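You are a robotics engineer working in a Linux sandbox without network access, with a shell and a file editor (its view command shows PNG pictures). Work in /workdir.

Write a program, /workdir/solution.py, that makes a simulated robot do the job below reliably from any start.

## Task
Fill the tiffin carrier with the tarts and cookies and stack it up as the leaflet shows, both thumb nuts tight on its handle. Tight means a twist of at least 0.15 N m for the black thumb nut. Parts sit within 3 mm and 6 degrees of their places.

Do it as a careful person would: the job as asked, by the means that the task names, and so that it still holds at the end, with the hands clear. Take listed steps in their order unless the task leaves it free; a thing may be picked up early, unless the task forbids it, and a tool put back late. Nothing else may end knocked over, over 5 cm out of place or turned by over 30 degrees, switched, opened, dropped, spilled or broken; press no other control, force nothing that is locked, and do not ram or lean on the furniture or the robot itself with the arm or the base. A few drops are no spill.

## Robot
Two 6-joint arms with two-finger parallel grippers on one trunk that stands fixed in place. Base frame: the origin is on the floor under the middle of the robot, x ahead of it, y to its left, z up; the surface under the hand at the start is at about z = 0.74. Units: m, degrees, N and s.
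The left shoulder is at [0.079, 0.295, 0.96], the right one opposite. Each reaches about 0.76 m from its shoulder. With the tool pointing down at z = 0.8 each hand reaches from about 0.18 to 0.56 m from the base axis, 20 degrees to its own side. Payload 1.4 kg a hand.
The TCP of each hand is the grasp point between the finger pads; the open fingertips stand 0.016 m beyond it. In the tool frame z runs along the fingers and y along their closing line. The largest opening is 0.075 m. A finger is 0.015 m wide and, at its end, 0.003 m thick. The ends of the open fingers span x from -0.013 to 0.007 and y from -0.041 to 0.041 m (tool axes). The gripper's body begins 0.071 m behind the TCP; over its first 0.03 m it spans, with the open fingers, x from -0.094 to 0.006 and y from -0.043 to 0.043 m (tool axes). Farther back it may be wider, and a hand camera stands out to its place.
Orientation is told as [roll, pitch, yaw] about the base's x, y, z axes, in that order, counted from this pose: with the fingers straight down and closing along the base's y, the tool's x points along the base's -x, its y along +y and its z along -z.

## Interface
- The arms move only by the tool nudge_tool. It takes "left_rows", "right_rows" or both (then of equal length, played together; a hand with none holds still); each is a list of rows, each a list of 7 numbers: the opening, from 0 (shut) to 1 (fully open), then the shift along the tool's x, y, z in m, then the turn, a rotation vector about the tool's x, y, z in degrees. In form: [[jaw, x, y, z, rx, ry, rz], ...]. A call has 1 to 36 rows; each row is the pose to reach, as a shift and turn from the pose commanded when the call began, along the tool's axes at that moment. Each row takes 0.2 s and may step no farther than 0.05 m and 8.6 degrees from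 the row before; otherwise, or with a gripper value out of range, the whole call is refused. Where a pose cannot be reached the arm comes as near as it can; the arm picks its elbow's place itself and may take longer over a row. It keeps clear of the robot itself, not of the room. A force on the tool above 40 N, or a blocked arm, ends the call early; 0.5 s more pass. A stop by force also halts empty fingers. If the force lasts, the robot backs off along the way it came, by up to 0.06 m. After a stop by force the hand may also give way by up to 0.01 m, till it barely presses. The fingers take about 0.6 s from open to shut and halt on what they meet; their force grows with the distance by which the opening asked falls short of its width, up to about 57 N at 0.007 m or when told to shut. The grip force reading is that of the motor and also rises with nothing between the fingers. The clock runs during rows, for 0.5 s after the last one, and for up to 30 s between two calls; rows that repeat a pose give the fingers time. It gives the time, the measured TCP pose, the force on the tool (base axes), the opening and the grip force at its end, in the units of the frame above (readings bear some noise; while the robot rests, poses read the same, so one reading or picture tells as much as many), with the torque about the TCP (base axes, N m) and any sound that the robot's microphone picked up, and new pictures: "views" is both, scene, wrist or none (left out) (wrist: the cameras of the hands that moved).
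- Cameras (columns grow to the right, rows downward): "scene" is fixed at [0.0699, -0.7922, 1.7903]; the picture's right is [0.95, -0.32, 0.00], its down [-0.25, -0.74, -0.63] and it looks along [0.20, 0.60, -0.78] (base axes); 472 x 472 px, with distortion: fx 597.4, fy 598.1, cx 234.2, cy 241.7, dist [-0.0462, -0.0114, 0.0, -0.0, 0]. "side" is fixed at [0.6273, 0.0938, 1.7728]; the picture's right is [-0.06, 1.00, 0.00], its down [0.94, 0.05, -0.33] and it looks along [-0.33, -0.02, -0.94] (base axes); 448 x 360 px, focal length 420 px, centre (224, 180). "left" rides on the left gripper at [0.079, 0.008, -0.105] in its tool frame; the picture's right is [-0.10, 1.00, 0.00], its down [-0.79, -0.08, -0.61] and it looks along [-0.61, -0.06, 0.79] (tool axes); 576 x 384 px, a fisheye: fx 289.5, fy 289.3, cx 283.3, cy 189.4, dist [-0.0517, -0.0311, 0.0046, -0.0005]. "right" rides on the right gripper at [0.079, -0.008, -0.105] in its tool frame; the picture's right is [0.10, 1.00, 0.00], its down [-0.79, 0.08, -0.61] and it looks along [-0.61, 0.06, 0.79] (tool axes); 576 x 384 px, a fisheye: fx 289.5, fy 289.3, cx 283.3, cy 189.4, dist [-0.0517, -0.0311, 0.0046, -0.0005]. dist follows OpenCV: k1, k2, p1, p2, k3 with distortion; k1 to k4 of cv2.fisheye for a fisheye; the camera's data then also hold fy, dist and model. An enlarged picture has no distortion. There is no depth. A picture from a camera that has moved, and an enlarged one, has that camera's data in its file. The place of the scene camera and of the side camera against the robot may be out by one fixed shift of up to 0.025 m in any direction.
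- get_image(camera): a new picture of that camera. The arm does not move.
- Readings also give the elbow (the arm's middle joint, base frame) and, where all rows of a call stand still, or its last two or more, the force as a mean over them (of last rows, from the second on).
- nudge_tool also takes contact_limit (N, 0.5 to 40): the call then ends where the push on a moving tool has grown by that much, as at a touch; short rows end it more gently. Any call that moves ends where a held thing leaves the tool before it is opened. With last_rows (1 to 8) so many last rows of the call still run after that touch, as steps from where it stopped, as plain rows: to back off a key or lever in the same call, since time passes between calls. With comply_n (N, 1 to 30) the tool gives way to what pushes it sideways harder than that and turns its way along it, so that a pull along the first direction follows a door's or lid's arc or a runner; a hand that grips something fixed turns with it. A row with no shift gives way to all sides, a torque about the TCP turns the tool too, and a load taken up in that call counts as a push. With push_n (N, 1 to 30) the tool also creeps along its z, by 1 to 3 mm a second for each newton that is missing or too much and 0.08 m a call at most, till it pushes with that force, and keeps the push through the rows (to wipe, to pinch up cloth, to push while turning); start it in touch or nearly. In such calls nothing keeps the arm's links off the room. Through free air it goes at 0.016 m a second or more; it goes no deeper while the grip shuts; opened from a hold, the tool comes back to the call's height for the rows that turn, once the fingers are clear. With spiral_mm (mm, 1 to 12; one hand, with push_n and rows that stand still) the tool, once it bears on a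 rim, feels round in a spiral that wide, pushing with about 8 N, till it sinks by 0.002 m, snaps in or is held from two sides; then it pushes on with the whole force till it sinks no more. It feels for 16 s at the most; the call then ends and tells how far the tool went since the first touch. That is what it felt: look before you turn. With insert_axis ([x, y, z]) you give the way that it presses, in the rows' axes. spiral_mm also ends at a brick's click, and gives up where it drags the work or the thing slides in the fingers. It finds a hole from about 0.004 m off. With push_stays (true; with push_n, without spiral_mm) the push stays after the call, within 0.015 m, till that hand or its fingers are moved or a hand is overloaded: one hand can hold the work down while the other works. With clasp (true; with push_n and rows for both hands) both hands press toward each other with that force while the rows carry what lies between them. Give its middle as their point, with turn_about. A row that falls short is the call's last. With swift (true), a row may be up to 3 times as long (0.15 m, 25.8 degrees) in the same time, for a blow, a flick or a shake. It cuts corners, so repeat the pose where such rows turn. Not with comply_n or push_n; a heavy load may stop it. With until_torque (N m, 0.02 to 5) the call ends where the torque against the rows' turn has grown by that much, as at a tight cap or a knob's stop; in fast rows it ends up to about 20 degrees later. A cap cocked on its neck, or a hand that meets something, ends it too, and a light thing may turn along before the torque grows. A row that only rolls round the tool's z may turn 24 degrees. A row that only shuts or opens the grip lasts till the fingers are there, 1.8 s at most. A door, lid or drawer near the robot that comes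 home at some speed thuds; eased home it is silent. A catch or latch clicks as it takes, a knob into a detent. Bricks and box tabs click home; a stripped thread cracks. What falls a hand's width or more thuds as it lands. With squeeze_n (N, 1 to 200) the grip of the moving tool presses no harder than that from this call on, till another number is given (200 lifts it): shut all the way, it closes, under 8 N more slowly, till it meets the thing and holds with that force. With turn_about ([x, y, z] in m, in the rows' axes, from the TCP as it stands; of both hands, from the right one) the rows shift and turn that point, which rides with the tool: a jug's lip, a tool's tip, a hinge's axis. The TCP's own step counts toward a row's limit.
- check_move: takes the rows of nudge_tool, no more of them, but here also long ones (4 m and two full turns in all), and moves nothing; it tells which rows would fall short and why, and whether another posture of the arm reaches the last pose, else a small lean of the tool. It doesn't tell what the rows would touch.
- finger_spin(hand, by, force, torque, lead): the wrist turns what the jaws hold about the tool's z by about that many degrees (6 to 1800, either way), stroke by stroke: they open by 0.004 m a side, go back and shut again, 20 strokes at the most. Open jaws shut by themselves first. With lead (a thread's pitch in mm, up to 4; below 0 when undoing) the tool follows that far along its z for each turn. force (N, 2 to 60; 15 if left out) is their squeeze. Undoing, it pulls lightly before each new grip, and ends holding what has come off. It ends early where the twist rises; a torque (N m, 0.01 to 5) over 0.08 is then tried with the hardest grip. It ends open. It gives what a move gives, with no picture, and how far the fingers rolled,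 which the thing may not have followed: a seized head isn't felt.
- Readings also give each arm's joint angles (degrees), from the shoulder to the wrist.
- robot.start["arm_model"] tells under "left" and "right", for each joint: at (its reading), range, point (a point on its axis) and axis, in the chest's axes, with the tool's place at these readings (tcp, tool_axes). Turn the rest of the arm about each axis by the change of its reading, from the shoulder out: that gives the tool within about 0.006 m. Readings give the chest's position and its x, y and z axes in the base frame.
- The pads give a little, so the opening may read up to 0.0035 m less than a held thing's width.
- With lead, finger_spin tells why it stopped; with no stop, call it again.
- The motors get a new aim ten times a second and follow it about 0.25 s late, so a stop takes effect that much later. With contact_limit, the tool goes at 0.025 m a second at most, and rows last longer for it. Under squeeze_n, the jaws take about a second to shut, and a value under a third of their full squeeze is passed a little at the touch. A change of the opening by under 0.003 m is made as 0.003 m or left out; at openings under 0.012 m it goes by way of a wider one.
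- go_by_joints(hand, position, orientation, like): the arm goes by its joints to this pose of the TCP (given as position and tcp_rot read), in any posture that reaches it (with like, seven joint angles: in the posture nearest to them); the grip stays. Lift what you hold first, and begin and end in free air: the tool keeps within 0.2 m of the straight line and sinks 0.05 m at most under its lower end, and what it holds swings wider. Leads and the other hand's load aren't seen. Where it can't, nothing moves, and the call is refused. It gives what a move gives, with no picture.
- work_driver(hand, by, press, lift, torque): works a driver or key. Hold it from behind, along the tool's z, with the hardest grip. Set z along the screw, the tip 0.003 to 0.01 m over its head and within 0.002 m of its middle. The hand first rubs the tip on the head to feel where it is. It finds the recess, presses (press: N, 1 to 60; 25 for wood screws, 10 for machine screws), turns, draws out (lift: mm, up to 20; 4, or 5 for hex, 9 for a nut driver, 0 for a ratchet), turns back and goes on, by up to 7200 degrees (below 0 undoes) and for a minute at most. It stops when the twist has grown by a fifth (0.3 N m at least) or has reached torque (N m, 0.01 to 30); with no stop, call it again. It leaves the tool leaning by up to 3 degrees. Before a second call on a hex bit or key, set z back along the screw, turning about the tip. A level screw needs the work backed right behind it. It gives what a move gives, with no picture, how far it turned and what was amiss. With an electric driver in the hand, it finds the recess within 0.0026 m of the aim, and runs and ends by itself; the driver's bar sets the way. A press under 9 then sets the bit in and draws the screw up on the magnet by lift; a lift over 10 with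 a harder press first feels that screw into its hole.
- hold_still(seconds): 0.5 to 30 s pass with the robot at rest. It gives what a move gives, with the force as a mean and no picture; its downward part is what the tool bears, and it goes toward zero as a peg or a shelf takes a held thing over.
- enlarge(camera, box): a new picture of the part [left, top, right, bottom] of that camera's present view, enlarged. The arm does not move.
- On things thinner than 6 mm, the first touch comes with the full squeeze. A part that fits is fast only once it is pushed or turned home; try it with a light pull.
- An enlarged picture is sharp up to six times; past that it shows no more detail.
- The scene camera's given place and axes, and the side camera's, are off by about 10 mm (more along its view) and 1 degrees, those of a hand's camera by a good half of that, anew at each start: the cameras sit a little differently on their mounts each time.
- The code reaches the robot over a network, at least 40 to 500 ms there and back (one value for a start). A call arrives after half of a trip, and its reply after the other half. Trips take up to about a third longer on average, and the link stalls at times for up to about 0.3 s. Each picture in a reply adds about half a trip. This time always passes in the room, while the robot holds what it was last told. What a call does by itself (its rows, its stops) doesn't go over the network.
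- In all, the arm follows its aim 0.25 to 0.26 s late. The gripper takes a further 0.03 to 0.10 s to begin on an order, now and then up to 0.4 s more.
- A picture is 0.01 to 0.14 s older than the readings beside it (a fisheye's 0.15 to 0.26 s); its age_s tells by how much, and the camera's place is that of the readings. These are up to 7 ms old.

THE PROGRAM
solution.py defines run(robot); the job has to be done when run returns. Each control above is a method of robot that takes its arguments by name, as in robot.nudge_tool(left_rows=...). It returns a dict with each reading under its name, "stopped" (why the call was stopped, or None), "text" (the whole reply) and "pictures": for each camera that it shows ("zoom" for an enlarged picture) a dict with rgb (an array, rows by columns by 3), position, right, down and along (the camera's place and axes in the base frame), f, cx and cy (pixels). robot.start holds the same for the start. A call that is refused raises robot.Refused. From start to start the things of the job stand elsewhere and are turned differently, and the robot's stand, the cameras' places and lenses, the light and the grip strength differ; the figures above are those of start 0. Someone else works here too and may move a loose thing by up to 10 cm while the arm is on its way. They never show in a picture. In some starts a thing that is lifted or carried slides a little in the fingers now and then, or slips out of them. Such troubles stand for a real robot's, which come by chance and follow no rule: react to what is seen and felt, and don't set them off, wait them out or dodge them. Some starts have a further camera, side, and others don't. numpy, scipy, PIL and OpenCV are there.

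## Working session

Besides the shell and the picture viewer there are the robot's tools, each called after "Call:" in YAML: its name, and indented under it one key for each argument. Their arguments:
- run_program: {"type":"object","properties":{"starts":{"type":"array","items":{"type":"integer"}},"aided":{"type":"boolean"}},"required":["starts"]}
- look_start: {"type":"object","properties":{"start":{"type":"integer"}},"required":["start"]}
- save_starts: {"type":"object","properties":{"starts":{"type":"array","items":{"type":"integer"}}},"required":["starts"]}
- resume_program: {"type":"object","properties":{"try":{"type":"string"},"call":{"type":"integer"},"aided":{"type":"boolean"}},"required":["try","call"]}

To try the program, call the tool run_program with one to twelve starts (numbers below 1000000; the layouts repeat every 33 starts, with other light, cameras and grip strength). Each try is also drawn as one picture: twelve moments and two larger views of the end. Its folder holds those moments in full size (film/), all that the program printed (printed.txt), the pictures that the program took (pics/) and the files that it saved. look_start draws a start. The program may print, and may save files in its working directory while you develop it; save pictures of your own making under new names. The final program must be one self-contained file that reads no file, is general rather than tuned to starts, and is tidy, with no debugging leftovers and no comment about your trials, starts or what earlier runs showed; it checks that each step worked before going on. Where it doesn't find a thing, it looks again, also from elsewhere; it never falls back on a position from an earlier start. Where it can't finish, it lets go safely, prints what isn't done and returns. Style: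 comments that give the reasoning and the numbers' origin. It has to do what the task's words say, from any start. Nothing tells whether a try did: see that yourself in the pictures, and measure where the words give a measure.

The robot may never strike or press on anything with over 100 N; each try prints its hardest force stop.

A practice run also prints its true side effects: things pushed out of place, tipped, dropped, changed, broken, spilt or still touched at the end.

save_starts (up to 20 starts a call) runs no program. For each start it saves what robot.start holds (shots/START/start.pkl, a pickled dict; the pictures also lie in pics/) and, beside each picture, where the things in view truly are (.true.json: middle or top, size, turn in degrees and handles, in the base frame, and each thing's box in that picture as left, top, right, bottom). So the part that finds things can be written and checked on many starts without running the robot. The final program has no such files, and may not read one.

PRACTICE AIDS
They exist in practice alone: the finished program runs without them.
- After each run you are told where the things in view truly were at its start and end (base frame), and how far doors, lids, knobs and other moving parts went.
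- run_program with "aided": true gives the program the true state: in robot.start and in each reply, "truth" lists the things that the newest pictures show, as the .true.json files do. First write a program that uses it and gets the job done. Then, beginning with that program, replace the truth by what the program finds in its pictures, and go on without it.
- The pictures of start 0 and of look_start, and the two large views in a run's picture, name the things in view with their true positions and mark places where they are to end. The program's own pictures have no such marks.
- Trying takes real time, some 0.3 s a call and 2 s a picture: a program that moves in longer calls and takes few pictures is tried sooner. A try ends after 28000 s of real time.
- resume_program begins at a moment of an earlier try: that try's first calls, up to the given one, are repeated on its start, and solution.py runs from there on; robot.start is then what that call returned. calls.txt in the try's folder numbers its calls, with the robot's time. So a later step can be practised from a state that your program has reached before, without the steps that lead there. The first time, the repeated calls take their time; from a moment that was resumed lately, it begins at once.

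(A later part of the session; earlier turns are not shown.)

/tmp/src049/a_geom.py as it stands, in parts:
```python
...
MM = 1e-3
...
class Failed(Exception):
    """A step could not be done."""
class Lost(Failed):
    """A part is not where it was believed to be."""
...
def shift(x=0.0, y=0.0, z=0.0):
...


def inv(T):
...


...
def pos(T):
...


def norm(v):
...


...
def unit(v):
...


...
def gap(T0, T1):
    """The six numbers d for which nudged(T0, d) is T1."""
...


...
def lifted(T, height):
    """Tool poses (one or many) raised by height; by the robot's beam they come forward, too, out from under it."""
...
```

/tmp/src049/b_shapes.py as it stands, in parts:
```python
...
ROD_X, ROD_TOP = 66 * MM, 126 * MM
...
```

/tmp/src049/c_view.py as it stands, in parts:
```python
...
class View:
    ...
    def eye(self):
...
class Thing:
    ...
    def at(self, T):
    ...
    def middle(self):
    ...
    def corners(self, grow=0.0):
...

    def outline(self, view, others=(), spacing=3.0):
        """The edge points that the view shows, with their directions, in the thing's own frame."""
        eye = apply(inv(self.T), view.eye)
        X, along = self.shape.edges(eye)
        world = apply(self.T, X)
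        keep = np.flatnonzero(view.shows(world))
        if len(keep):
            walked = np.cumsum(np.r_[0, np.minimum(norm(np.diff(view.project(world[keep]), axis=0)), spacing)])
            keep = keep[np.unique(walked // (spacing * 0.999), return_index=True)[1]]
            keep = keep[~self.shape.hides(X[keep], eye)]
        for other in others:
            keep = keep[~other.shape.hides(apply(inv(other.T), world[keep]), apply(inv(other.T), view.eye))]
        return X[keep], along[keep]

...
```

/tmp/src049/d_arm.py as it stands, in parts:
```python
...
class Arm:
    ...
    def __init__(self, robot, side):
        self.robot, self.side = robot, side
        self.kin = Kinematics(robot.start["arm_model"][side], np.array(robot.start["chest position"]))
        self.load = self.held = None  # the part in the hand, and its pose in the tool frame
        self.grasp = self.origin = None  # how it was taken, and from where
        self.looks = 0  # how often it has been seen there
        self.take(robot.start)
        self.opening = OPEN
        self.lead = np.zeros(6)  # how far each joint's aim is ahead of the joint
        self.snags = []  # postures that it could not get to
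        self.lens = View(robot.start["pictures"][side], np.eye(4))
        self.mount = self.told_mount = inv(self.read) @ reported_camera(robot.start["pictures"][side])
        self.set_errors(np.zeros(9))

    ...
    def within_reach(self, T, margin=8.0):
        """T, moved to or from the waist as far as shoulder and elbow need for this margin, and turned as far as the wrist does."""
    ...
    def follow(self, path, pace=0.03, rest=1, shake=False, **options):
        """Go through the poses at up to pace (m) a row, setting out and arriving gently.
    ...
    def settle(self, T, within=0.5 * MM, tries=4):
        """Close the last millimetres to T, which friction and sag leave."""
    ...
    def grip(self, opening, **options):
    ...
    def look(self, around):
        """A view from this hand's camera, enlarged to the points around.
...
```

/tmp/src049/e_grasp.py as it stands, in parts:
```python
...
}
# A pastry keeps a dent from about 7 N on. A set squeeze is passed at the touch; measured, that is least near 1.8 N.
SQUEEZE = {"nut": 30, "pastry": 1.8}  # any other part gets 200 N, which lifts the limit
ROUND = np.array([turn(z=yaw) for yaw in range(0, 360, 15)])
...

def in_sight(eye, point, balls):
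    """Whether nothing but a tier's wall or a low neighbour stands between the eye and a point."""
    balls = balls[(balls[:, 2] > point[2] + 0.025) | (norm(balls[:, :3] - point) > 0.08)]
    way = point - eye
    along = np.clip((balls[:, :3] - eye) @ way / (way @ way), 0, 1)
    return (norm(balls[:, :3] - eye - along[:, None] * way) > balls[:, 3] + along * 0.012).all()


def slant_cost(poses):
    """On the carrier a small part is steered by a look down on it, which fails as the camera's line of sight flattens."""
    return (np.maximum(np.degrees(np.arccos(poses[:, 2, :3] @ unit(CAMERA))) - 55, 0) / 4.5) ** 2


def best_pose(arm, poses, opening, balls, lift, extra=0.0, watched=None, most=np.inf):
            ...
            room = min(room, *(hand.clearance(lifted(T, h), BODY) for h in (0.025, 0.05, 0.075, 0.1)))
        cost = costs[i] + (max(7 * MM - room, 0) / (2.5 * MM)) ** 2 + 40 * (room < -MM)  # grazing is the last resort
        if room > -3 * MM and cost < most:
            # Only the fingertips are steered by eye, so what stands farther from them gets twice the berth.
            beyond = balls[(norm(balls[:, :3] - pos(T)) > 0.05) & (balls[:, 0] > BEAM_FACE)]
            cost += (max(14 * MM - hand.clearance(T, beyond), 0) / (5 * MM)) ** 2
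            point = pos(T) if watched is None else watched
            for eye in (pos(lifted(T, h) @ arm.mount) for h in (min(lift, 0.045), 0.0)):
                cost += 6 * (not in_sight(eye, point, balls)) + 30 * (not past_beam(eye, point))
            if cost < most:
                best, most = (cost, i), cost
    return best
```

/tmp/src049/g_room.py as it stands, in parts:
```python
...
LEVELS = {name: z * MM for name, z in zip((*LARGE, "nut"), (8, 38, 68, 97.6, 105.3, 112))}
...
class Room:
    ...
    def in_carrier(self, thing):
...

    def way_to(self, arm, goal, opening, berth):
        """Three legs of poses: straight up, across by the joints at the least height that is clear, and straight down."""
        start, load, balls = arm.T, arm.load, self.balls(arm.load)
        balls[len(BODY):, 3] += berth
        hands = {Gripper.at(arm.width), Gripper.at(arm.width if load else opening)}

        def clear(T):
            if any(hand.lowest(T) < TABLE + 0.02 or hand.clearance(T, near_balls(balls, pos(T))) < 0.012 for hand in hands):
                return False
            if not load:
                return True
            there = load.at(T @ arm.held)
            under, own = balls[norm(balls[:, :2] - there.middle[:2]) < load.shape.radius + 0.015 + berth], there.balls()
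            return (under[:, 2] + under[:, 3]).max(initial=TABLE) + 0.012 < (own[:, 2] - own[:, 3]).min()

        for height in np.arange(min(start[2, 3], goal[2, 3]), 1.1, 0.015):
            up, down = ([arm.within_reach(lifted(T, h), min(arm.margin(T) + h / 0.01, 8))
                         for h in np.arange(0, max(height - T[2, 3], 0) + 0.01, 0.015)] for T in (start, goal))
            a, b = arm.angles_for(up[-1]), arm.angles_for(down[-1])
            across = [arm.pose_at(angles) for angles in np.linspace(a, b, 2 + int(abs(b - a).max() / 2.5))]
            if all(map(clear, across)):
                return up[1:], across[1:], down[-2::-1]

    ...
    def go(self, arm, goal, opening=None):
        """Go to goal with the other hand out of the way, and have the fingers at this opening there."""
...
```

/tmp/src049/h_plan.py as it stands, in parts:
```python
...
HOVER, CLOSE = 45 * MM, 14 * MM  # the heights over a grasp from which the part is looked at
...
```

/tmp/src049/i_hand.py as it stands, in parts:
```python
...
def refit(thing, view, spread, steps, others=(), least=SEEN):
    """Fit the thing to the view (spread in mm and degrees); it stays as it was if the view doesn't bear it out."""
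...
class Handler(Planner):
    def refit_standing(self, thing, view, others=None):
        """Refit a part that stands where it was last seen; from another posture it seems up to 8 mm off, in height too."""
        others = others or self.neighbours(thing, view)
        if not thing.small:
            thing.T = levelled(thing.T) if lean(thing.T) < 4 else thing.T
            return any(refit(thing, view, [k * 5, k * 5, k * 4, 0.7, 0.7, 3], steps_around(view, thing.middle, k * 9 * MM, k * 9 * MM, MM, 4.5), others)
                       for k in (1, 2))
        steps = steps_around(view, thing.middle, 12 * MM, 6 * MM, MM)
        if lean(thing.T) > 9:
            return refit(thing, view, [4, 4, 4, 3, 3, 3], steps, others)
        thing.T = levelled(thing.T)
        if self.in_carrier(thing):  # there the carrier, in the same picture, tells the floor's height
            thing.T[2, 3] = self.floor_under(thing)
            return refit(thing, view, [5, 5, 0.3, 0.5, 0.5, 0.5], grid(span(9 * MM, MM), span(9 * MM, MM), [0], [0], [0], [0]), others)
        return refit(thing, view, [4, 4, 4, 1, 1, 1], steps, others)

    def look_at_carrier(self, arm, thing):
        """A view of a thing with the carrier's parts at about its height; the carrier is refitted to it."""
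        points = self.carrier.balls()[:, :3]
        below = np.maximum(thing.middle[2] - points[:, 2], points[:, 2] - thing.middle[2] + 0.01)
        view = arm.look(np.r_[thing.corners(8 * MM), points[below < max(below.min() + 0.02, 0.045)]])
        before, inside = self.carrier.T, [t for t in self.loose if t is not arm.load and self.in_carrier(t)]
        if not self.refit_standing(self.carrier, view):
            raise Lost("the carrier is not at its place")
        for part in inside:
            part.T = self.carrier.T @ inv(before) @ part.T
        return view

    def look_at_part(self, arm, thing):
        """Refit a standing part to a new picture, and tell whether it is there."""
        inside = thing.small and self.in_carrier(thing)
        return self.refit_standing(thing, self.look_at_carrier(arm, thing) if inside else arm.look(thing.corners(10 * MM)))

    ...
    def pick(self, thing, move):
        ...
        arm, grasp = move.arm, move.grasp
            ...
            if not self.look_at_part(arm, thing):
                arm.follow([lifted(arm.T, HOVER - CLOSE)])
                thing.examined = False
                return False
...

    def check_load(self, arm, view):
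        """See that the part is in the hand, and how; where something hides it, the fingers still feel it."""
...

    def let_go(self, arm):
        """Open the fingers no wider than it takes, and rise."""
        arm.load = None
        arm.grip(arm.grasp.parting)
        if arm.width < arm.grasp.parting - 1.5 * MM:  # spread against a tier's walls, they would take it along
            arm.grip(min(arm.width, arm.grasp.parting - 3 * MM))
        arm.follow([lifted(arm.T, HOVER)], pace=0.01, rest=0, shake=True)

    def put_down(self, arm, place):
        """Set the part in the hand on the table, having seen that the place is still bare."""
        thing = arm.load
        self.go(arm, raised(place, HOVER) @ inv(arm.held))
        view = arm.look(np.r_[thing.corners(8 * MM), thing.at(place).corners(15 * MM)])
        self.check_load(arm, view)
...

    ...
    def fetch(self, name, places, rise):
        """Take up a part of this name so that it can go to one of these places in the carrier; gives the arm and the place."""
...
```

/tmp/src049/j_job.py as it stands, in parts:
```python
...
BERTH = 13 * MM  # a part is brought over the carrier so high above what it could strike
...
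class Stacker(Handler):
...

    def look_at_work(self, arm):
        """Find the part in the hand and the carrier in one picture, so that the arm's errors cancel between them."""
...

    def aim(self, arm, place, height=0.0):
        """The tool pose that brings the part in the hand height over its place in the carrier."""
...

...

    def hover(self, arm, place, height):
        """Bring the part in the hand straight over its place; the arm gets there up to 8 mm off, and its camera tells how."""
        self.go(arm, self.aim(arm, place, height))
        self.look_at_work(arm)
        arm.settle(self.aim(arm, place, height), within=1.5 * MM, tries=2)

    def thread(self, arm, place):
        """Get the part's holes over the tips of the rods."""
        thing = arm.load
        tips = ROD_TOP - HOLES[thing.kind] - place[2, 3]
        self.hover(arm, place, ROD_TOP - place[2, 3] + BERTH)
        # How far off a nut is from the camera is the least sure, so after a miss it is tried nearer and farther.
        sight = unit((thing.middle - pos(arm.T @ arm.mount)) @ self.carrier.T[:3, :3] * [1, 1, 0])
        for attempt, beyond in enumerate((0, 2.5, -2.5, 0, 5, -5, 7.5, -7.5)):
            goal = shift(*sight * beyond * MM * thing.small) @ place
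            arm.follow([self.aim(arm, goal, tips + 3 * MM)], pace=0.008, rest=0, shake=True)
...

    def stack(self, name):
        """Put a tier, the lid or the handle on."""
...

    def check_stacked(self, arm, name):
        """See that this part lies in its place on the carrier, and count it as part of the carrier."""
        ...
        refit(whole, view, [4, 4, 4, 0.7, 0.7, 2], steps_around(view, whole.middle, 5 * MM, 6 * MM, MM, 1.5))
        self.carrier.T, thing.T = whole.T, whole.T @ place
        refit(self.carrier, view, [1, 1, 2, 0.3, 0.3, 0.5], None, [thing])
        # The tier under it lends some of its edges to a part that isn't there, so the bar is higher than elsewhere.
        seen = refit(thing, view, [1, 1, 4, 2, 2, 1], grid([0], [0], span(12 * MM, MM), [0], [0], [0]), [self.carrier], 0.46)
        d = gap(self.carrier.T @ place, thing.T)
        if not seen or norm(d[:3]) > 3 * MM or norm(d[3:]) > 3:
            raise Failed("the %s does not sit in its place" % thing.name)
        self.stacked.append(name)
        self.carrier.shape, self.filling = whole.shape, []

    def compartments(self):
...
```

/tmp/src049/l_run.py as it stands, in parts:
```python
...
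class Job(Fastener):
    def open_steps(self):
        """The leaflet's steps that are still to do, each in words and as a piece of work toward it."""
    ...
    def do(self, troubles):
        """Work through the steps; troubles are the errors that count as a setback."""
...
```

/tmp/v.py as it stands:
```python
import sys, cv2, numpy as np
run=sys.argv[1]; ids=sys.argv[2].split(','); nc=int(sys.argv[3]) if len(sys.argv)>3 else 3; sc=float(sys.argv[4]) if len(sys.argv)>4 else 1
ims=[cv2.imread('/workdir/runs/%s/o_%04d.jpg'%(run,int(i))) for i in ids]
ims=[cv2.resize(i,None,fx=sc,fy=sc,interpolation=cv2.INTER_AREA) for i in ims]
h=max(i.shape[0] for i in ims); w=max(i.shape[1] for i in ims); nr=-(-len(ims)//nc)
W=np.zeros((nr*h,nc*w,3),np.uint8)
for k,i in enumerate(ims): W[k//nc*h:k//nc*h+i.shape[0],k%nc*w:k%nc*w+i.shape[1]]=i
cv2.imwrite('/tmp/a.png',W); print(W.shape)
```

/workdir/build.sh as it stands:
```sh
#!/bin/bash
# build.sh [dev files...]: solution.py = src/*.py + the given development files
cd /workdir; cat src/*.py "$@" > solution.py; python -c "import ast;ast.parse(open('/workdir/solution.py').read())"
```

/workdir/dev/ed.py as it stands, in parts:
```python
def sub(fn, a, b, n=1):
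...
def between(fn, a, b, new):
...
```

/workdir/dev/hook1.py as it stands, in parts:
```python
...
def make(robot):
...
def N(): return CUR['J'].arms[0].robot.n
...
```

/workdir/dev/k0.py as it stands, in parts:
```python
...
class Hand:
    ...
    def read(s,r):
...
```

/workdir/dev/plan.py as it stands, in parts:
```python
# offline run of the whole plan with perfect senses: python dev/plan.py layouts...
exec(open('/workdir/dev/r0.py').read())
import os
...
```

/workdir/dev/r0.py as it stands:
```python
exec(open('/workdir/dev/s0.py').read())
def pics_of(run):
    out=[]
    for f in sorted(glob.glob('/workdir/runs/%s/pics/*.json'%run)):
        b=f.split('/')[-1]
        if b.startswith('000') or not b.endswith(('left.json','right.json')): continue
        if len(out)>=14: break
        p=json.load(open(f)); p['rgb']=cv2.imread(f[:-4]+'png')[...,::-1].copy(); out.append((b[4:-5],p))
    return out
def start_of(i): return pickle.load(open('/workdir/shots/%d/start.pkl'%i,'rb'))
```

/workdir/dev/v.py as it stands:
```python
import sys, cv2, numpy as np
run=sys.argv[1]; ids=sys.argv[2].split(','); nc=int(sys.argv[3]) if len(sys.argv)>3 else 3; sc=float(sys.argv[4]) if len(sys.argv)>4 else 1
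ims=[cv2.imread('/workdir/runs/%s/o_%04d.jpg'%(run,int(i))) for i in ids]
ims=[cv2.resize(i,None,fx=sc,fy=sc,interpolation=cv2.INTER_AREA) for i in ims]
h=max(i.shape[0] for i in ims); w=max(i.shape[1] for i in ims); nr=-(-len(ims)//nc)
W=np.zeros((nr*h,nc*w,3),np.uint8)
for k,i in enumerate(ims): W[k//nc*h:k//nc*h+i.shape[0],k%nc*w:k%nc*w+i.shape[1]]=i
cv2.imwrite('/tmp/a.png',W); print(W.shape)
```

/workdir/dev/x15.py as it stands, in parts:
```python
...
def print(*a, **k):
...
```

View /tmp/a.png

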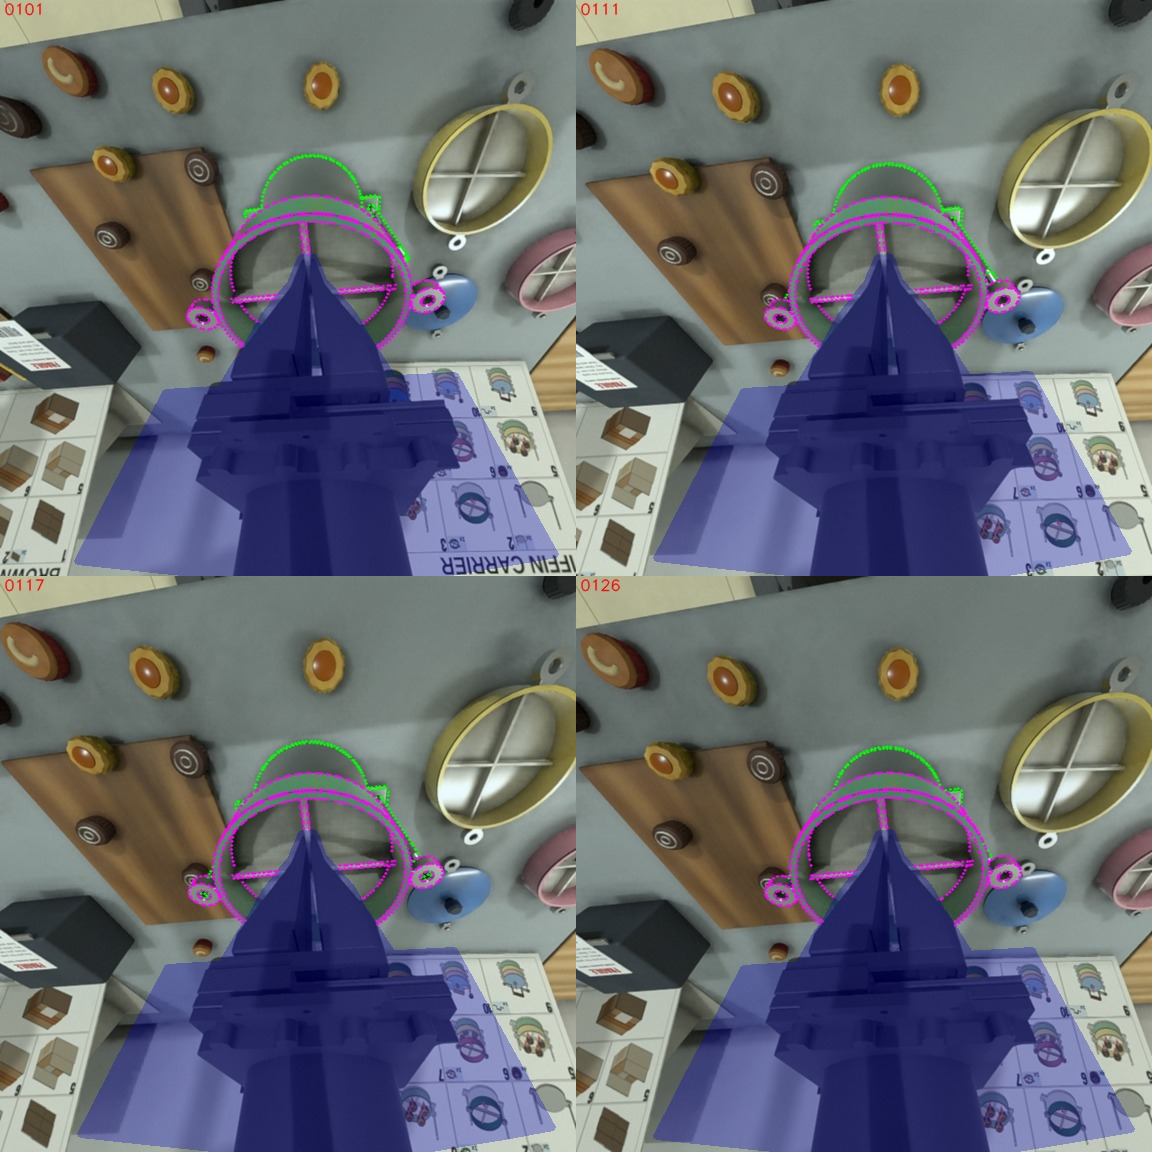

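```bash
cd /workdir && cat dev/ed.py && cat > /tmp/e1.py <<'EOF'
import sys; sys.path.insert(0, '/workdir/dev')
from ed import sub, between
sub('src/c_view.py', '''    def outline(self, view, others=(), spacing=3.0):
''', '''    def bulk(self, grow):
        """Points that enclose it more closely than its corners do."""
        balls = self.balls()[:, None]
        return (balls[..., :3] + (balls[..., 3:] + grow) * np.r_[np.eye(3), -np.eye(3)]).reshape(-1, 3)

    def outline(self, view, others=(), spacing=3.0):
''')
# --- room: the test for a clear pose as a method
sub('src/g_room.py', '''    def way_to(self, arm, goal, opening, berth):
        """Three legs of poses: straight up, across by the joints at the least height that is clear, and straight down."""
        start, load, balls = arm.T, arm.load, self.balls(arm.load)
''', '''    def clear_test(self, arm, opening, berth):
        """A test of whether the hand, at a pose, is clear of everything, with its load over all that stands near."""
        load, balls = arm.load, self.balls(arm.load)
''')
sub('src/g_room.py', '''        for height in np.arange(min(start[2, 3], goal[2, 3]), 1.1, 0.015):
''', '''        return clear

    def way_to(self, arm, goal, opening, berth):
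        """Three legs of poses: straight up, across by the joints at the least height that is clear, and straight down."""
        start, clear = arm.T, self.clear_test(arm, opening, berth)
        for height in np.arange(min(start[2, 3], goal[2, 3]), 1.1, 0.015):
''')
# --- hand
sub('src/i_hand.py', '''    def refit_standing(self, thing, view, others=None):
        """Refit a part that stands where it was last seen; from another posture it seems up to 8 mm off, in height too."""
''', '''    def refit_standing(self, thing, view, others=None, just_seen=False):
        """Refit a part that stands where it was last seen.

        From another posture it seems up to 8 mm off, in height too; if just seen from near here, by a third of that.
        """
''')
sub('src/i_hand.py', '''                       for k in (1, 2))
''', '''                       for k in ((0.3, 1, 2) if just_seen else (1, 2)))
''')
between('src/i_hand.py', '''    def look_at_carrier(self, arm, thing):''', '''    def look_at_part(self, arm, thing):''', '''    def refit_carrier(self, view, just_seen=False):
        before, inside = self.carrier.T, [t for t in self.loose if t is not view.arm.load and self.in_carrier(t)]
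        if not self.refit_standing(self.carrier, view, just_seen=just_seen):
            raise Lost("the carrier is not at its place")
        for part in inside:
            part.T = self.carrier.T @ inv(before) @ part.T
        return view

    def look_at_carrier(self, arm, thing):
        """A view of a thing with the carrier's parts at about its height; the carrier is refitted to it."""
        points = self.carrier.balls()[:, :3]
        below = np.maximum(thing.middle[2] - points[:, 2], points[:, 2] - thing.middle[2] + 0.01)
        return self.refit_carrier(arm.look(np.r_[thing.corners(8 * MM), points[below < max(below.min() + 0.02, 0.045)]]))

''')
sub('src/i_hand.py', '''                arm.follow([lifted(arm.T, HOVER - CLOSE)])
''', '''                arm.snags.append(arm.angles)  # if it has not been moved, something hides it from here
                arm.follow([lifted(arm.T, HOVER - CLOSE)])
''')
between('src/i_hand.py', '''    def let_go(self, arm):''', '''    def put_down(self, arm, place):''', '''    def let_go(self, arm):
        """Open the fingers no wider than it takes, and rise. Spread against a tier's walls, they would take it along."""
        in_tier, arm.load = arm.load.kind == "pastry" and self.in_carrier(arm.load), None
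        arm.grip(arm.grasp.parting)
        top, narrow = lifted(arm.T, HOVER), arm.grasp.parting - 3.2 * MM  # the least step that the fingers make is 3 mm
        if arm.width < arm.grasp.parting - 0.9 * MM:
            arm.grip(min(arm.width, narrow))
        elif in_tier:
            arm.follow([lifted(arm.T, 12 * MM)], pace=0.008, rest=0)  # now the tips are over the pastry's rim
            arm.grip(narrow)
        arm.follow([top], pace=0.01, rest=0, shake=True)

''')
sub('src/d_arm.py', "# postures that it could not get to", "# postures that it could not get to, or could not see from")
# --- job
between('src/j_job.py', '''    def look_at_work(self, arm):''', '''    def aim(self, arm, place, height=0.0):''', '''    def look_at_work(self, arm, just_seen=False):
        """Find the part in the hand and the carrier in one picture, so that the arm's errors cancel between them."""
        if arm.load.small:
            view = self.look_at_carrier(arm, arm.load)
        else:
            view = self.refit_carrier(arm.look(np.r_[arm.load.bulk(2 * MM), self.carrier.bulk(8 * MM)]), just_seen)
        self.check_load(arm, view)

''')
between('src/j_job.py', '''    def hover(self, arm, place, height):''', '''    def thread(self, arm, place):''', '''    def hover(self, arm, place, height):
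        """Bring the part in the hand straight over its place; the arm gets there up to 8 mm off, and its camera tells how."""
        # From there a large part hides most of the carrier, so it is first held a little beyond, as the camera sees it.
        goal = self.aim(arm, place, height)
        sight = unit((pos(self.carrier.T) - pos(goal @ arm.mount)) * [1, 1, 0])
        beyond = arm.within_reach(shift(*sight * 45 * MM) @ lifted(goal, 15 * MM))
        peek = not arm.load.small and self.clear_test(arm, arm.opening, 0.01)(beyond)
        if peek:
            self.go(arm, beyond)
            self.look_at_work(arm)
        self.go(arm, self.aim(arm, place, height))
        self.look_at_work(arm, just_seen=peek)
        arm.settle(self.aim(arm, place, height), within=1.5 * MM, tries=2)

''')
s = open('src/j_job.py').read()
a, b = s.index('    def thread('), s.index('    def stack(')
s = s[:a] + s[a:b].replace('self.look_at_work(arm)', 'self.look_at_work(arm, just_seen=True)') + s[b:]
open('src/j_job.py', 'w').write(s)
between('src/j_job.py', '''    def stack(self, name):''', '''    def check_stacked(self, arm, name):''', '''    def slide_down(self, arm, place):
        """Lower the part along the rods, and tell whether it got down; friction may stop it once or twice on the way."""
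        for _ in range(3):
            arm.follow([self.aim(arm, place, 2 * MM)], pace=0.006, contact_limit=12)
            self.look_at_work(arm)
            if (inv(self.carrier.T) @ arm.load.T)[2, 3] < place[2, 3] + 5 * MM:
                return True
        return False

    def stack(self, name):
        """Put a tier, the lid or the handle on."""
        arm, place = self.fetch(name, [shift(z=LEVELS[name])], ROD_TOP - LEVELS[name] + BERTH)
        for _ in range(2):
            self.thread(arm, place)
            if self.slide_down(arm, place):
                break
        else:
            raise Failed("the %s would not slide down the rods" % name)
        arm.follow([self.aim(arm, place, -1.5 * MM)], pace=0.004)
        self.let_go(arm)
        self.loose = [t for t in self.loose if t.name != name]
        self.check_stacked(arm, name)

''')
sub('src/j_job.py', '''        self.carrier.T, thing.T = whole.T, whole.T @ place
        refit(self.carrier, view, [1, 1, 2, 0.3, 0.3, 0.5], None, [thing])
''', '''        under, thing.T = self.carrier.at(whole.T), whole.T @ place
        refit(under, view, [1, 1, 2, 0.3, 0.3, 0.5], None, [thing])
''')
sub('src/j_job.py', '''[0], [0], [0]), [self.carrier], 0.46)
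        d = gap(self.carrier.T @ place, thing.T)
''', '''[0], [0], [0]), [under], 0.46)
        d = gap(under.T @ place, thing.T)
''')
sub('src/j_job.py', '''        self.carrier.shape, self.filling = whole.shape, []
''', '''        self.carrier.T, self.carrier.shape, self.filling = under.T, whole.shape, []
''')
# --- grasps
sub('src/e_grasp.py', '''least near 1.8 N.
SQUEEZE = {"nut": 30, "pastry": 1.8}''', '''least near 1.9 N.
SQUEEZE = {"nut": 30, "pastry": 1.9}''')
between('src/e_grasp.py', 'def in_sight(eye, point, balls):', 'def slant_cost(poses):', '''def ray_gaps(eye, point, balls):
    """How far the ray from the eye to a point misses each ball, and at which share of its length."""
    way = point - eye
    along = np.clip((balls[:, :3] - eye) @ way / (way @ way), 0, 1)
    return norm(balls[:, :3] - eye - along[:, None] * way) - balls[:, 3], along


def hiding_cost(eye, point, balls):
    """The cost of what hides some or all of a small part at point; a tier's wall or a low neighbour hides little."""
    balls = balls[(balls[:, 2] > point[2] + 0.025) | (norm(balls[:, :3] - point) > 0.08)]
    gaps, along = ray_gaps(eye, point, balls)
    balls = balls[gaps < along * 0.012]
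    if not len(balls):
        return 0
    hidden = [ray_gaps(eye, point + d, balls)[0].min() < 0 for d in 0.01 * np.r_[np.eye(3), -np.eye(3)]]
    return 6 + 20 * (sum(hidden) >= 5)


''')
sub('src/e_grasp.py', "6 * (not in_sight(eye, point, balls))", "hiding_cost(eye, point, balls)")
EOF
python /tmp/e1.py && grep -n "in_sight\|look_at_work\|look_at_carrier" src/*.py dev/hook1.py dev/plan.py | cut -c1-170; cat src/k_nuts.py
```

```text
def sub(fn, a, b, n=1):
    fn='/workdir/'+fn; s=open(fn).read(); assert s.count(a)>=1, (fn,a); assert n==0 or s.count(a)==1, ('many',fn,a); open(fn,'w').write(s.replace(a,b))
def between(fn, a, b, new):
    fn='/workdir/'+fn; s=open(fn).read(); i=s.index(a); j=s.index(b,i) if b else len(s); open(fn,'w').write(s[:i]+new+s[j:])
src/i_hand.py:54:    def look_at_carrier(self, arm, thing):
src/i_hand.py:63:        return self.refit_standing(thing, self.look_at_carrier(arm, thing) if inside else arm.look(thing.corners(10 * MM)))
src/j_job.py:19:    def look_at_work(self, arm, just_seen=False):
src/j_job.py:22:            view = self.look_at_carrier(arm, arm.load)
src/j_job.py:45:            self.look_at_work(arm)
src/j_job.py:47:        self.look_at_work(arm, just_seen=peek)
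src/j_job.py:62:                self.look_at_work(arm, just_seen=True)
src/j_job.py:71:            self.look_at_work(arm, just_seen=True)
src/j_job.py:76:                self.look_at_work(arm, just_seen=True)
src/j_job.py:87:            self.look_at_work(arm)
src/j_job.py:137:            self.look_at_work(arm)
src/j_job.py:157:            self.look_at_carrier(arm, tier)
src/k_nuts.py:113:        view = self.look_at_carrier(arm, self.nut_of(owner))
dev/hook1.py:86:wrap_method(Stacker, 'look_at_work', None, lambda s, r, a: a.load.kind != 'pastry' and log('      ', inside_truth(s)))
dev/plan.py:31:    Handler.look_at_part = Handler.refit_load = Handler.refit_standing = Handler.look_at_carrier = lambda *a, **k: True; Room.neighbours = lambda *a: []; A
# ---------------------------------------------------------------------------------------------
# The nuts. Each hand turns the nut on its own side, in strokes about the rod with the fingers
# tilted, so that the hand passes over the handle and stays in its own half.
# ---------------------------------------------------------------------------------------------
NUT_OPENING = 32 * MM
NUT_SEAT = shift(ROD_X, 0, LEVELS["nut"])
STROKE_STEP = 7.5
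PITCH = 1 * MM  # as measured: six turns take a nut from the top of the thread to its seat
# Twists as read (N m). A free nut reads 0.05, for the joints' friction, give or take 0.025. A light grip of 12 N
# slips at 0.15, before the carrier would turn along. Tight is the task's 0.15 beyond free, and as much again to be safe.
LIGHT, HARD, SNUG, TIGHT = 12, 45, 0.125, 0.31


def stroke_table():
    """For each tilt, the tool's poses round a nut, clockwise, and which of them clear the handle and the other hand."""
    shape = stack_on(stack_on(SHAPES["base"], "lid", shift(z=LEVELS["lid"])), "handle", shift(z=LEVELS["handle"]))
    balls, hand, table = shape.balls[norm(shape.balls[:, :2] - [ROD_X, 0]) > 13 * MM], Gripper.at(NUT_OPENING), {}
    for tilt in (35, 42, 50, 60):
        poses = np.array([Grasp((0, 0, 12), yaw, tilt, 6.5, 0, 0).T for yaw in np.arange(360, 0, -STROKE_STEP)])
        table[tilt] = poses, np.array([hand.clearance(T, balls) > 3 * MM and apply(T, hand.corners)[:, 0].min() > 6 * MM
                                       for T in NUT_SEAT @ poses])
    return table


STROKES = stroke_table()


def own_end(arm, T):
    """The carrier's pose T, turned by half if need be, so that this arm's rod is on its x axis."""
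    return T if (T[1, 0] > 0) == (arm.side == "left") else T @ turn(z=180)


def best_stroke(arm, T):
    """The tool's poses, in the nut's frame, along the best stroke on a carrier at T; and its length in degrees."""
    best = 0, []
    for tilt, (poses, clear) in STROKES.items():
        world = own_end(arm, T) @ NUT_SEAT @ poses
        run = []
        for pose, ok in zip(poses, clear & (np.minimum(arm.margin(world), arm.margin(raised(world, 0.025))) > 6)):
            run = run + [pose] if ok else []
            # Past 100 degrees a stroke gains little, and a steep hand sees and feels better than a flat one.
            worth = min(STROKE_STEP * (len(run) - 1), 100) * (1 - tilt / 100)
            if worth > best[0]:
                best = worth, run
    return best[1]


class Fastener(Stacker):
    def __init__(self, robot):
        super().__init__(robot)
        self.nuts = {}  # for each arm, the height of its nut on the rod
        self.seated = self.tight = False

    def awkwardness(self, T):
        """How hard the work is on a base at T: it grows with the reach of the farther arm, and as the nuts' strokes get short."""
        reach = max(norm((pos(T) - arm.kin.waist)[:2]) for arm in self.arms)
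        stroke = STROKE_STEP * (min(len(best_stroke(arm, T)) for arm in self.arms) - 1)
        return (max(reach - 0.47, 0) / 0.03) ** 2 + (max(80 - stroke, 0) / 10) ** 2

    def move_to_seat(self, ignored=()):
        """The move of the base that makes up best for its trouble, were the ignored things not there."""
        base, loose = self.carrier, self.loose
        self.loose = [t for t in loose if t not in ignored]
        takes, best = self.takes(base, base.T), Move(self.awkwardness(base.T) - 4)
        for cost, place in self.free_places(base, {90 + d: (d / 15) ** 2 for d in span(30, 5)}, 12):
            move = self.best_move(base, takes, place @ SYMMETRIES["base"], HOVER)
            move.cost = self.awkwardness(place) + 0.4 * (move.cost + cost)
            best = min(best, move, key=lambda m: m.cost)
        self.loose = loose
        return best

    def seat_base(self):
        """Far off, the hands would work flat and at full stretch, and they can't turn a nut that lies behind the handle.

        So such a base is first set nearer and crosswise. If the handle lies there, that is moved out of the way.
        """
        handle = self.choose("handle")
        move, better = self.move_to_seat(), self.move_to_seat([handle])
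        if better.arm and better.cost < move.cost - 3:
            self.loose.append(self.carrier.at(better.end))
            aside = self.move_aside(handle, self.takes(handle, handle.T))
            self.loose.pop()
            if aside.cost < 15:
                self.set_aside(handle, aside)
                move = self.move_to_seat()
        if move.arm:
            self.set_aside(self.carrier, move)
            if not self.look_at_part(move.arm, self.carrier):
                raise Lost("the base is not where it was set down")
        self.seated = True

    def nut_of(self, arm):
        return Thing("nut", "nut", own_end(arm, self.carrier.T) @ shift(ROD_X, 0, self.nuts[arm]))

    def things(self, but=None):
        return super().things(but) + [self.nut_of(arm) for arm in self.nuts]

    def start_nut(self):
        """Slip a nut over a free rod, down to where the thread begins."""
        seats = {arm: inv(self.carrier.T) @ own_end(arm, self.carrier.T) @ NUT_SEAT for arm in self.arms if arm not in self.nuts}
        arm, place = self.fetch("nut", list(seats.values()), ROD_TOP - LEVELS["nut"] + BERTH)
        owner, thing = min(seats, key=lambda a: norm(pos(seats[a]) - pos(place))), arm.load
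        self.thread(arm, place)
        self.let_go(arm)
        self.loose.remove(thing)
        self.nuts[owner] = ROD_TOP - 8 * MM  # it slides on so far
        if not self.look_at_nut(arm, owner) or self.nuts[owner] > ROD_TOP - 3 * MM:
            del self.nuts[owner]
            raise Lost("the nut did not stay on its rod")

    def look_at_nut(self, arm, owner):
        """Measure how high the owner's nut is on its rod, and tell whether it is there at all."""
        view = self.look_at_carrier(arm, self.nut_of(owner))
        nut = self.nut_of(owner)
        seen = refit(nut, view, [0.4, 0.4, 3, 0.3, 0.3, 0.3], grid([0], [0], span(8 * MM, 0.5 * MM), [0], [0], [0]), [self.carrier])
        self.nuts[owner] = (inv(self.carrier.T) @ nut.T)[2, 3]
        return seen

    def stroke_poses(self, arm, most):
        """The middle part, most degrees long at the most, of the best stroke on this arm's nut."""
        run = best_stroke(arm, self.carrier.T)
        if len(run) < 3:
            raise Failed("the %s hand cannot turn its nut" % arm.side)
        count = min(len(run), 1 + round(most / STROKE_STEP))
        return [self.nut_of(arm).T @ T for T in run[(len(run) - count) // 2:][:count]]

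    def straddle(self, arm, most, part):
        """Set the open fingers about the arm's nut, this part of the way along a stroke, and give the stroke."""
        def entry():
            poses = self.stroke_poses(arm, most)
            return poses[int(part * len(poses))]

        d = gap(arm.T, entry())
        if norm(d[:3]) > 8 * MM or norm(d[3:]) > 12:
            self.route(arm, raised(entry(), 25 * MM), NUT_OPENING)
            self.look_at_nut(arm, arm)
            arm.follow([entry()], pace=0.008, rest=0, shake=True)
        if not self.look_at_nut(arm, arm):
            raise Failed("the nut is not to be seen on its rod")
        arm.follow([entry()], pace=0.008, rest=0, shake=True)
        arm.settle(entry(), within=0.8 * MM, tries=2)
        return self.stroke_poses(arm, most)

    @staticmethod
    def twist(arm):
        return arm.reply[arm.side + "_ft_torque"][2]

    def run_down(self):
        """Spin the nuts down with a light grip till they are snug.

        One nut seated well ahead of the other would tip the lid up at the other rod, so the higher one goes next.
        A hand waits halfway along its stroke; at the end nearer the robot it would be in the other arm's way.
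        """
        last_turns = dict.fromkeys(self.arms, 0.0)  # made where the seat seems less than a turn away
        for _ in range(60):
            arm = max((arm for arm in self.arms if last_turns[arm] < 2), key=self.nuts.get, default=None)
            if not arm:
                return
            poses = self.straddle(arm, 100, 0.5)
            half = len(poses) // 2
            turns, free_turns = STROKE_STEP * (len(poses) - 1) / 360, (self.nuts[arm] - LEVELS["nut"]) / PITCH - 0.8
            for _ in range(np.clip(int(free_turns / turns), 1, 4)):
                arm.play_poses(poses[half], poses[half - 1::-1])
                arm.opening = 0
                arm.play_poses(poses[0], poses + poses[-1:] * 2, squeeze_n=LIGHT)
                if free_turns < 0:
                    last_turns[arm] += 2 if self.twist(arm) > SNUG else turns
                arm.opening = NUT_OPENING
                arm.play_poses(poses[-1], poses[:half - 1:-1])
                self.nuts[arm] -= turns * PITCH
        raise Failed("the nuts do not go down their threads")

    def hold_nut(self, arm):
        """Take hold of the arm's nut at the beginning of a short stroke, and give the stroke."""
        poses = self.straddle(arm, 55, 0)
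        arm.grip(0, squeeze_n=LIGHT)
        if abs(arm.width - 22.5 * MM) > 3 * MM:
            raise Failed("the %s hand did not close on its nut" % arm.side)
        return poses

    def wrench(self, arm, poses):
        """Turn the held nut step by step along the stroke, let go of it, and tell whether it came tight."""
        arm.grip(0, squeeze_n=HARD)
        for k in range(1, len(poses)):
            arm.play_poses(poses[k - 1], [poses[k]] * 3)
            tight = self.twist(arm) > TIGHT
            if tight:
                break
        arm.play_poses(poses[k], [poses[k - 1]] * 2)  # the wrist is wound up by more than this step
        arm.opening = NUT_OPENING
        arm.play_poses(poses[k - 1], poses[k - 1:k] * 2 + poses[k - 1::-1])
        return tight

    def tighten(self):
        """Tighten each nut while the other hand holds the carrier by the other; then try the first one again."""
        strokes = {arm: self.hold_nut(arm) for arm in self.arms}
        for arm in (*self.arms, self.arms[0]):
            for _ in range(8):
                tight = self.wrench(arm, strokes[arm])
                strokes[arm] = self.hold_nut(arm)
                if tight:
                    break
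            else:
                raise Failed("the %s nut does not come tight" % arm.side)
        for arm in self.arms:
            arm.grip(NUT_OPENING)
            arm.follow([raised(arm.T, 25 * MM)], pace=0.01)

    def fasten(self):
        for arm in self.arms:
            self.park(arm)
        self.run_down()
        self.tighten()
        self.tight = True
```

```bash
cd /workdir && sed -i "s/wrap_method(Stacker, 'look_at_work', None, lambda s, r, a: a.load.kind != 'pastry' and log('      ', inside_truth(s)))/wrap_method(Stacker, 'look_at_work', None, lambda s, r, a, **k: a.load.kind != 'pastry' and inside_truth(s) and log('      ', inside_truth(s)))/" dev/hook1.py && cat > dev/x28.py <<'EOF'
RESUME = '/workdir/runs/049_start141/ck_0085.pkl'
def run(robot):
    job = make(robot)
    job.open_steps()[0][1]()
    job.open_steps()[0][1]()
    print('The carrier', job.stacked)
EOF
./build.sh dev/hook0.py dev/hook1.py dev/x15.py dev/x28.py; sed -n 20,45p dev/plan.py | cut -c1-260
```

```text
    pickle.dump(J, open(fn, 'wb')); return J
OUT = []
def stub():
    def follow(a, path, *p, **k):
        a.angles = a.angles_for(path[-1])
        if a.margin(np.array(path)).min() < -3: OUT.append('[margin %.0f]' % a.margin(np.array(path)).min())
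        if a.load: a.load.T = a.T @ a.held
        return True
    Arm.follow = follow; Arm.settle = lambda *a, **k: None; Arm.look = lambda *a, **k: None; Arm.play_poses = lambda *a, **k: True
    def grip(a, o, **k): a.opening = o; a.width = o or CUR['w']
    Arm.grip = grip
    Handler.look_at_part = Handler.refit_load = Handler.refit_standing = Handler.look_at_carrier = lambda *a, **k: True; Room.neighbours = lambda *a: []; Arm.press = lambda *a: None; Stacker.look_at_work = lambda *a: None
    def inspect(s, arm, t):
        if not t.small: t.examined = True; return
        real = [x for x in CUR['tr'] if x['name'] in NAMES and norm(t.middle[:2] - x['centre'][:2]) < .016]
        if real: t.name, t.doubt = NAMES[real[0]['name']], 0
        elif t.name != 'nut' or t.doubt > SURE: s.loose.remove(t); OUT.append('mirage')
        t.examined = True
    Handler.inspect = inspect
    pick = Handler.pick
    def pick2(s, t, m):
        CUR['w'] = m.grasp.width; ex = t.examined; p = pos(t.T)
        r = pick(s, t, m)
        if r: OUT.append('%s%s%s:%.0f' % (t.name[:2], m.arm.side[0].upper(), 't' + yt(m.end @ m.grasp.T).split()[-1] + 'e%.0f' % m.arm.angles_for(raised(m.end @ m.grasp.T, .03))[2] if m.end is not None and norm(pos(m.end)[:2] - pos(s.carrier.T)[:2]) < .07 and 
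        return r
    Handler.pick = pick2
```

Call:
resume_program:
  try: "049_start141"
  call: 85

```text
start 141: the program ran to its end; ended at 430 s after 102 calls; force stops 0; side effects: none; picture: runs/054_start141/film.png
truly, at the start (base frame, m): tiffin carrier base middle [0.484, 0.088, 0.803], turned -92.0 degrees; green tiffin tier middle [0.286, 0.452, 0.755], turned -94.0 degrees; baked pineapple tart middle [0.272, 0.103, 0.751], turned 95.0 degrees; baked pineapple tart middle [0.306, -0.098, 0.759], turned 165.0 degrees; baked pineapple tart middle [0.262, -0.021, 0.751], turned 73.0 degrees; baked pineapple tart middle [0.679, -0.085, 0.751], turned -130.0 degrees; yellow tiffin tier middle [0.356, 0.251, 0.755], turned -5.0 degrees; chocolate tart middle [0.444, -0.068, 0.759], turned -83.0 degrees; chocolate tart middle [0.373, -0.145, 0.759], turned 175.0 degrees; chocolate tart middle [0.319, -0.017, 0.759], turned 85.0 degrees; chocolate tart middle [0.263, -0.169, 0.751], turned 26.0 degrees; pink tiffin tier middle [0.489, 0.401, 0.755], turned -180.0 degrees; cashew cookie middle [0.242, -0.098, 0.751], turned -51.0 degrees; cashew cookie middle [0.603, -0.13, 0.751], turned -169.0 degrees; cashew cookie middle [0.323, -0.262, 0.751], turned 37.0 degrees; cashew cookie middle [0.615, -0.063, 0.751], turned 124.0 degrees
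truly, at the end (base frame, m): tiffin carrier base middle [0.376, 0.083, 0.803], turned -90.0 degrees; green tiffin tier middle [0.376, 0.083, 0.763], turned -90.0 degrees; baked pineapple tart middle [0.272, 0.103, 0.751], turned 95.0 degrees; baked pineapple tart middle [0.306, -0.098, 0.759], turned 165.0 degrees; baked pineapple tart middle [0.262, -0.021, 0.751], turned 73.0 degrees; baked pineapple tart middle [0.399, 0.105, 0.763], turned -86.0 degrees; yellow tiffin tier middle [0.356, 0.251, 0.755], turned -5.0 degrees; chocolate tart middle [0.444, -0.068, 0.759], turned -83.0 degrees; chocolate tart middle [0.373, -0.145, 0.759], turned 175.0 degrees; chocolate tart middle [0.319, -0.017, 0.759], turned 85.0 degrees; chocolate tart middle [0.263, -0.169, 0.751], turned 26.0 degrees; pink tiffin tier middle [0.489, 0.401, 0.755], turned -180.0 degrees; cashew cookie middle [0.242, -0.098, 0.751], turned -51.0 degrees; cashew cookie middle [0.603, -0.13, 0.751], turned -169.0 degrees; cashew cookie middle [0.323, -0.262, 0.751], turned 37.0 degrees; cashew cookie middle [0.615, -0.063, 0.751], turned 124.0 degrees
187 The carrier ['green']
```

```bash
cd /workdir && grep -v "in hand\|fit green" runs/054_start141/log.txt | head -40 | cut -c1-150; ls runs/054_start141/o_* | tr '\n' ' ' | sed 's/runs.054_start141.o_//g'
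```

```text
===== stack ['green'] 85
 85 pick green at 290.1 457.6 740.0 lean 0 left cost 1.9 yaw -5 tilt -0 -> 375.4 85.0 750.8 lean 0 yaw -1 tilt 0
   88 examine green lean 0 score 0.76 lead 0.20 d -0.6 1.8 1.3 0.2 0.1 0.0
 88 pick green at 289.5 459.4 741.3 lean 0 left cost 1.7 yaw -5 tilt -0 -> 375.4 85.0 750.8 lean 0 yaw -1 tilt 0
   94 grip 0.0 -> 2.3 F 60.0
   100 fit base 0.67 d -0.6 -0.1 -0.2 -0.4 -0.0 0.0
   103 fit base 0.52 d -0.6 -0.2 0.7 0.2 -0.0 0.1
   108 fit base 0.51 d 0.1 0.2 -0.6 -0.4 0.0 -0.4
      misses -1.0 -0.4 3.4 -1.0 -1.2 2.2
   111 fit base 0.53 d -0.1 -0.4 -0.1 -0.4 -0.0 -0.2
      misses 0.2 -0.4 4.0 0.2 -1.1 4.0
   114 fit base 0.45 d 0.0 0.5 -0.2 0.3 -0.0 0.1
      misses 2.2 0.2 1.5 2.2 0.2 3.0
   116 fit base 0.51 d -0.3 -1.1 0.1 -0.5 0.1 -0.2
      misses -0.4 -0.5 -2.1 -0.4 -0.9 -2.6
   118 fit base 0.53 d -0.0 -0.0 -0.1 -0.4 0.1 0.2
      misses -0.3 -0.8 -6.5 -0.3 -0.8 -6.7
   121 fit base 0.64 d -0.1 0.1 -0.4 -0.5 0.1 0.6
   123 grip 11.0 -> 11.3 F 0.0
   125 fit base 0.68 d 0.5 0.1 0.1 -0.1 -0.0 -0.2
   125 fit base 0.62 d 0.1 0.2 0.1 0.1 -0.1 0.0
===== put_in ['pineapple'] 125
 125 pick pineapple at 676.1 -89.4 740.0 lean 0 right cost 38.1 yaw 15 tilt 42 -> 397.2 106.1 754.0 lean 1 yaw 29 tilt 42
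   130 examine pineapple doubt 0.03 -> pineapple lean 0 score 0.60 lead 0.33 d -1.6 3.7 3.1 (0.4s)
 130 pick pineapple at 674.5 -85.7 743.1 lean 0 right cost 8.5 yaw 15 tilt 42 -> 460.0 31.9 740.0 lean 0 yaw 60 tilt 42
   133 fit pineapple 0.64 d 0.3 0.0 -0.3 -0.0 0.1 -0.0
   137 fit pineapple 0.64 d -0.8 -0.3 0.3 0.1 -0.1 0.0
   141 fit pineapple 0.69 d -0.1 0.6 -0.0 0.0 0.2 -0.0
   142 grip 0.0 -> 23.8 F 6.2
   145 fit pineapple 0.72 d 0.4 -1.0 -0.9 -0.1 0.4 -2.8
   150 fit pineapple 0.79 d -0.6 -0.1 0.5 1.7 0.1 -0.3
   152 grip 35.4 -> 35.7 F 0.0
 153 pick pineapple at 460.0 31.9 740.0 lean 0 right cost 7.5 yaw 33 tilt 20 -> 397.2 106.1 754.0 lean 1 yaw 32 tilt 20
   158 examine pineapple doubt 0.00 -> pineapple lean 0 score 0.68 lead 0.42 d 0.3 0.0 3.4 (0.5s)
 158 pick pineapple at 460.2 31.9 743.4 lean 0 right cost 7.1 yaw 33 tilt 20 -> 397.2 106.1 754.0 lean 1 yaw 32 tilt 20
   161 fit pineapple 0.71 d 0.2 0.1 0.4 -0.1 0.2 -0.0
   164 fit pineapple 0.68 d -0.4 -0.6 0.0 -0.1 0.1 -0.0
   166 fit pineapple 0.67 d -0.4 0.4 -0.0 -0.1 0.2 0.0
   167 grip 0.0 -> 25.2 F 1.8
   170 fit pineapple 0.68 d -1.1 -0.3 0.1 0.3 0.5 -1.4
0088.jpg 0090.jpg 0092.jpg 0096.jpg 0100.jpg 0103.jpg 0108.jpg 0111.jpg 0114.jpg 0116.jpg 0118.jpg 0121.jpg 0125.jpg 0130.jpg 0133.jpg 0137.jpg 0141.jpg 0145.jpg 0150.jpg 0158.jpg 0161.jpg 0164.jpg 0166.jpg 0170.jpg 0175.jpg 0181.jpg 0187.jpg 
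```

```bash
cd /workdir && python dev/v.py 054_start141 100,108,118,121 2 0.9
```

```text
(1036, 1036, 3)
```

View /tmp/a.png

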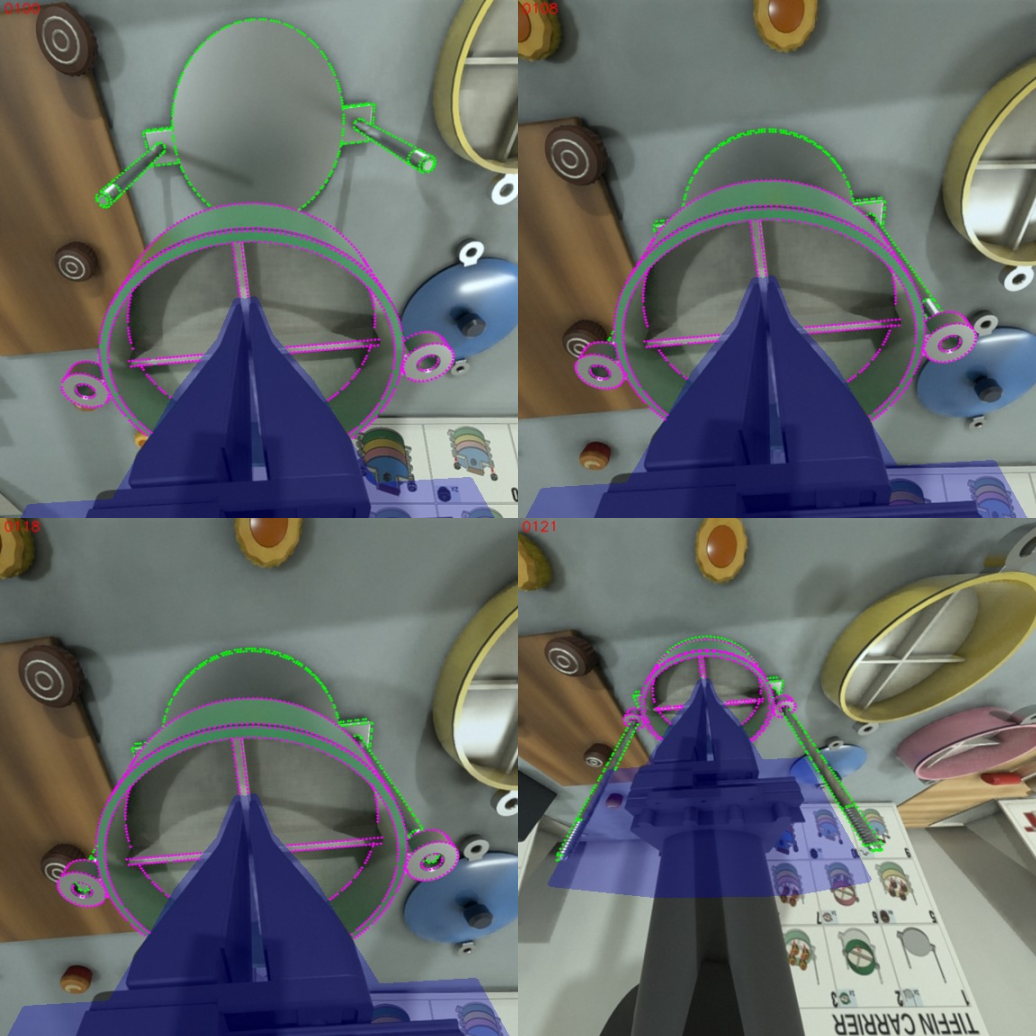

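```bash
cd /workdir && ./build.sh dev/hook0.py dev/hook1.py dev/x15.py && rm -rf /tmp/src055 && cp -r src /tmp/src055
```

```text
(no output)
```

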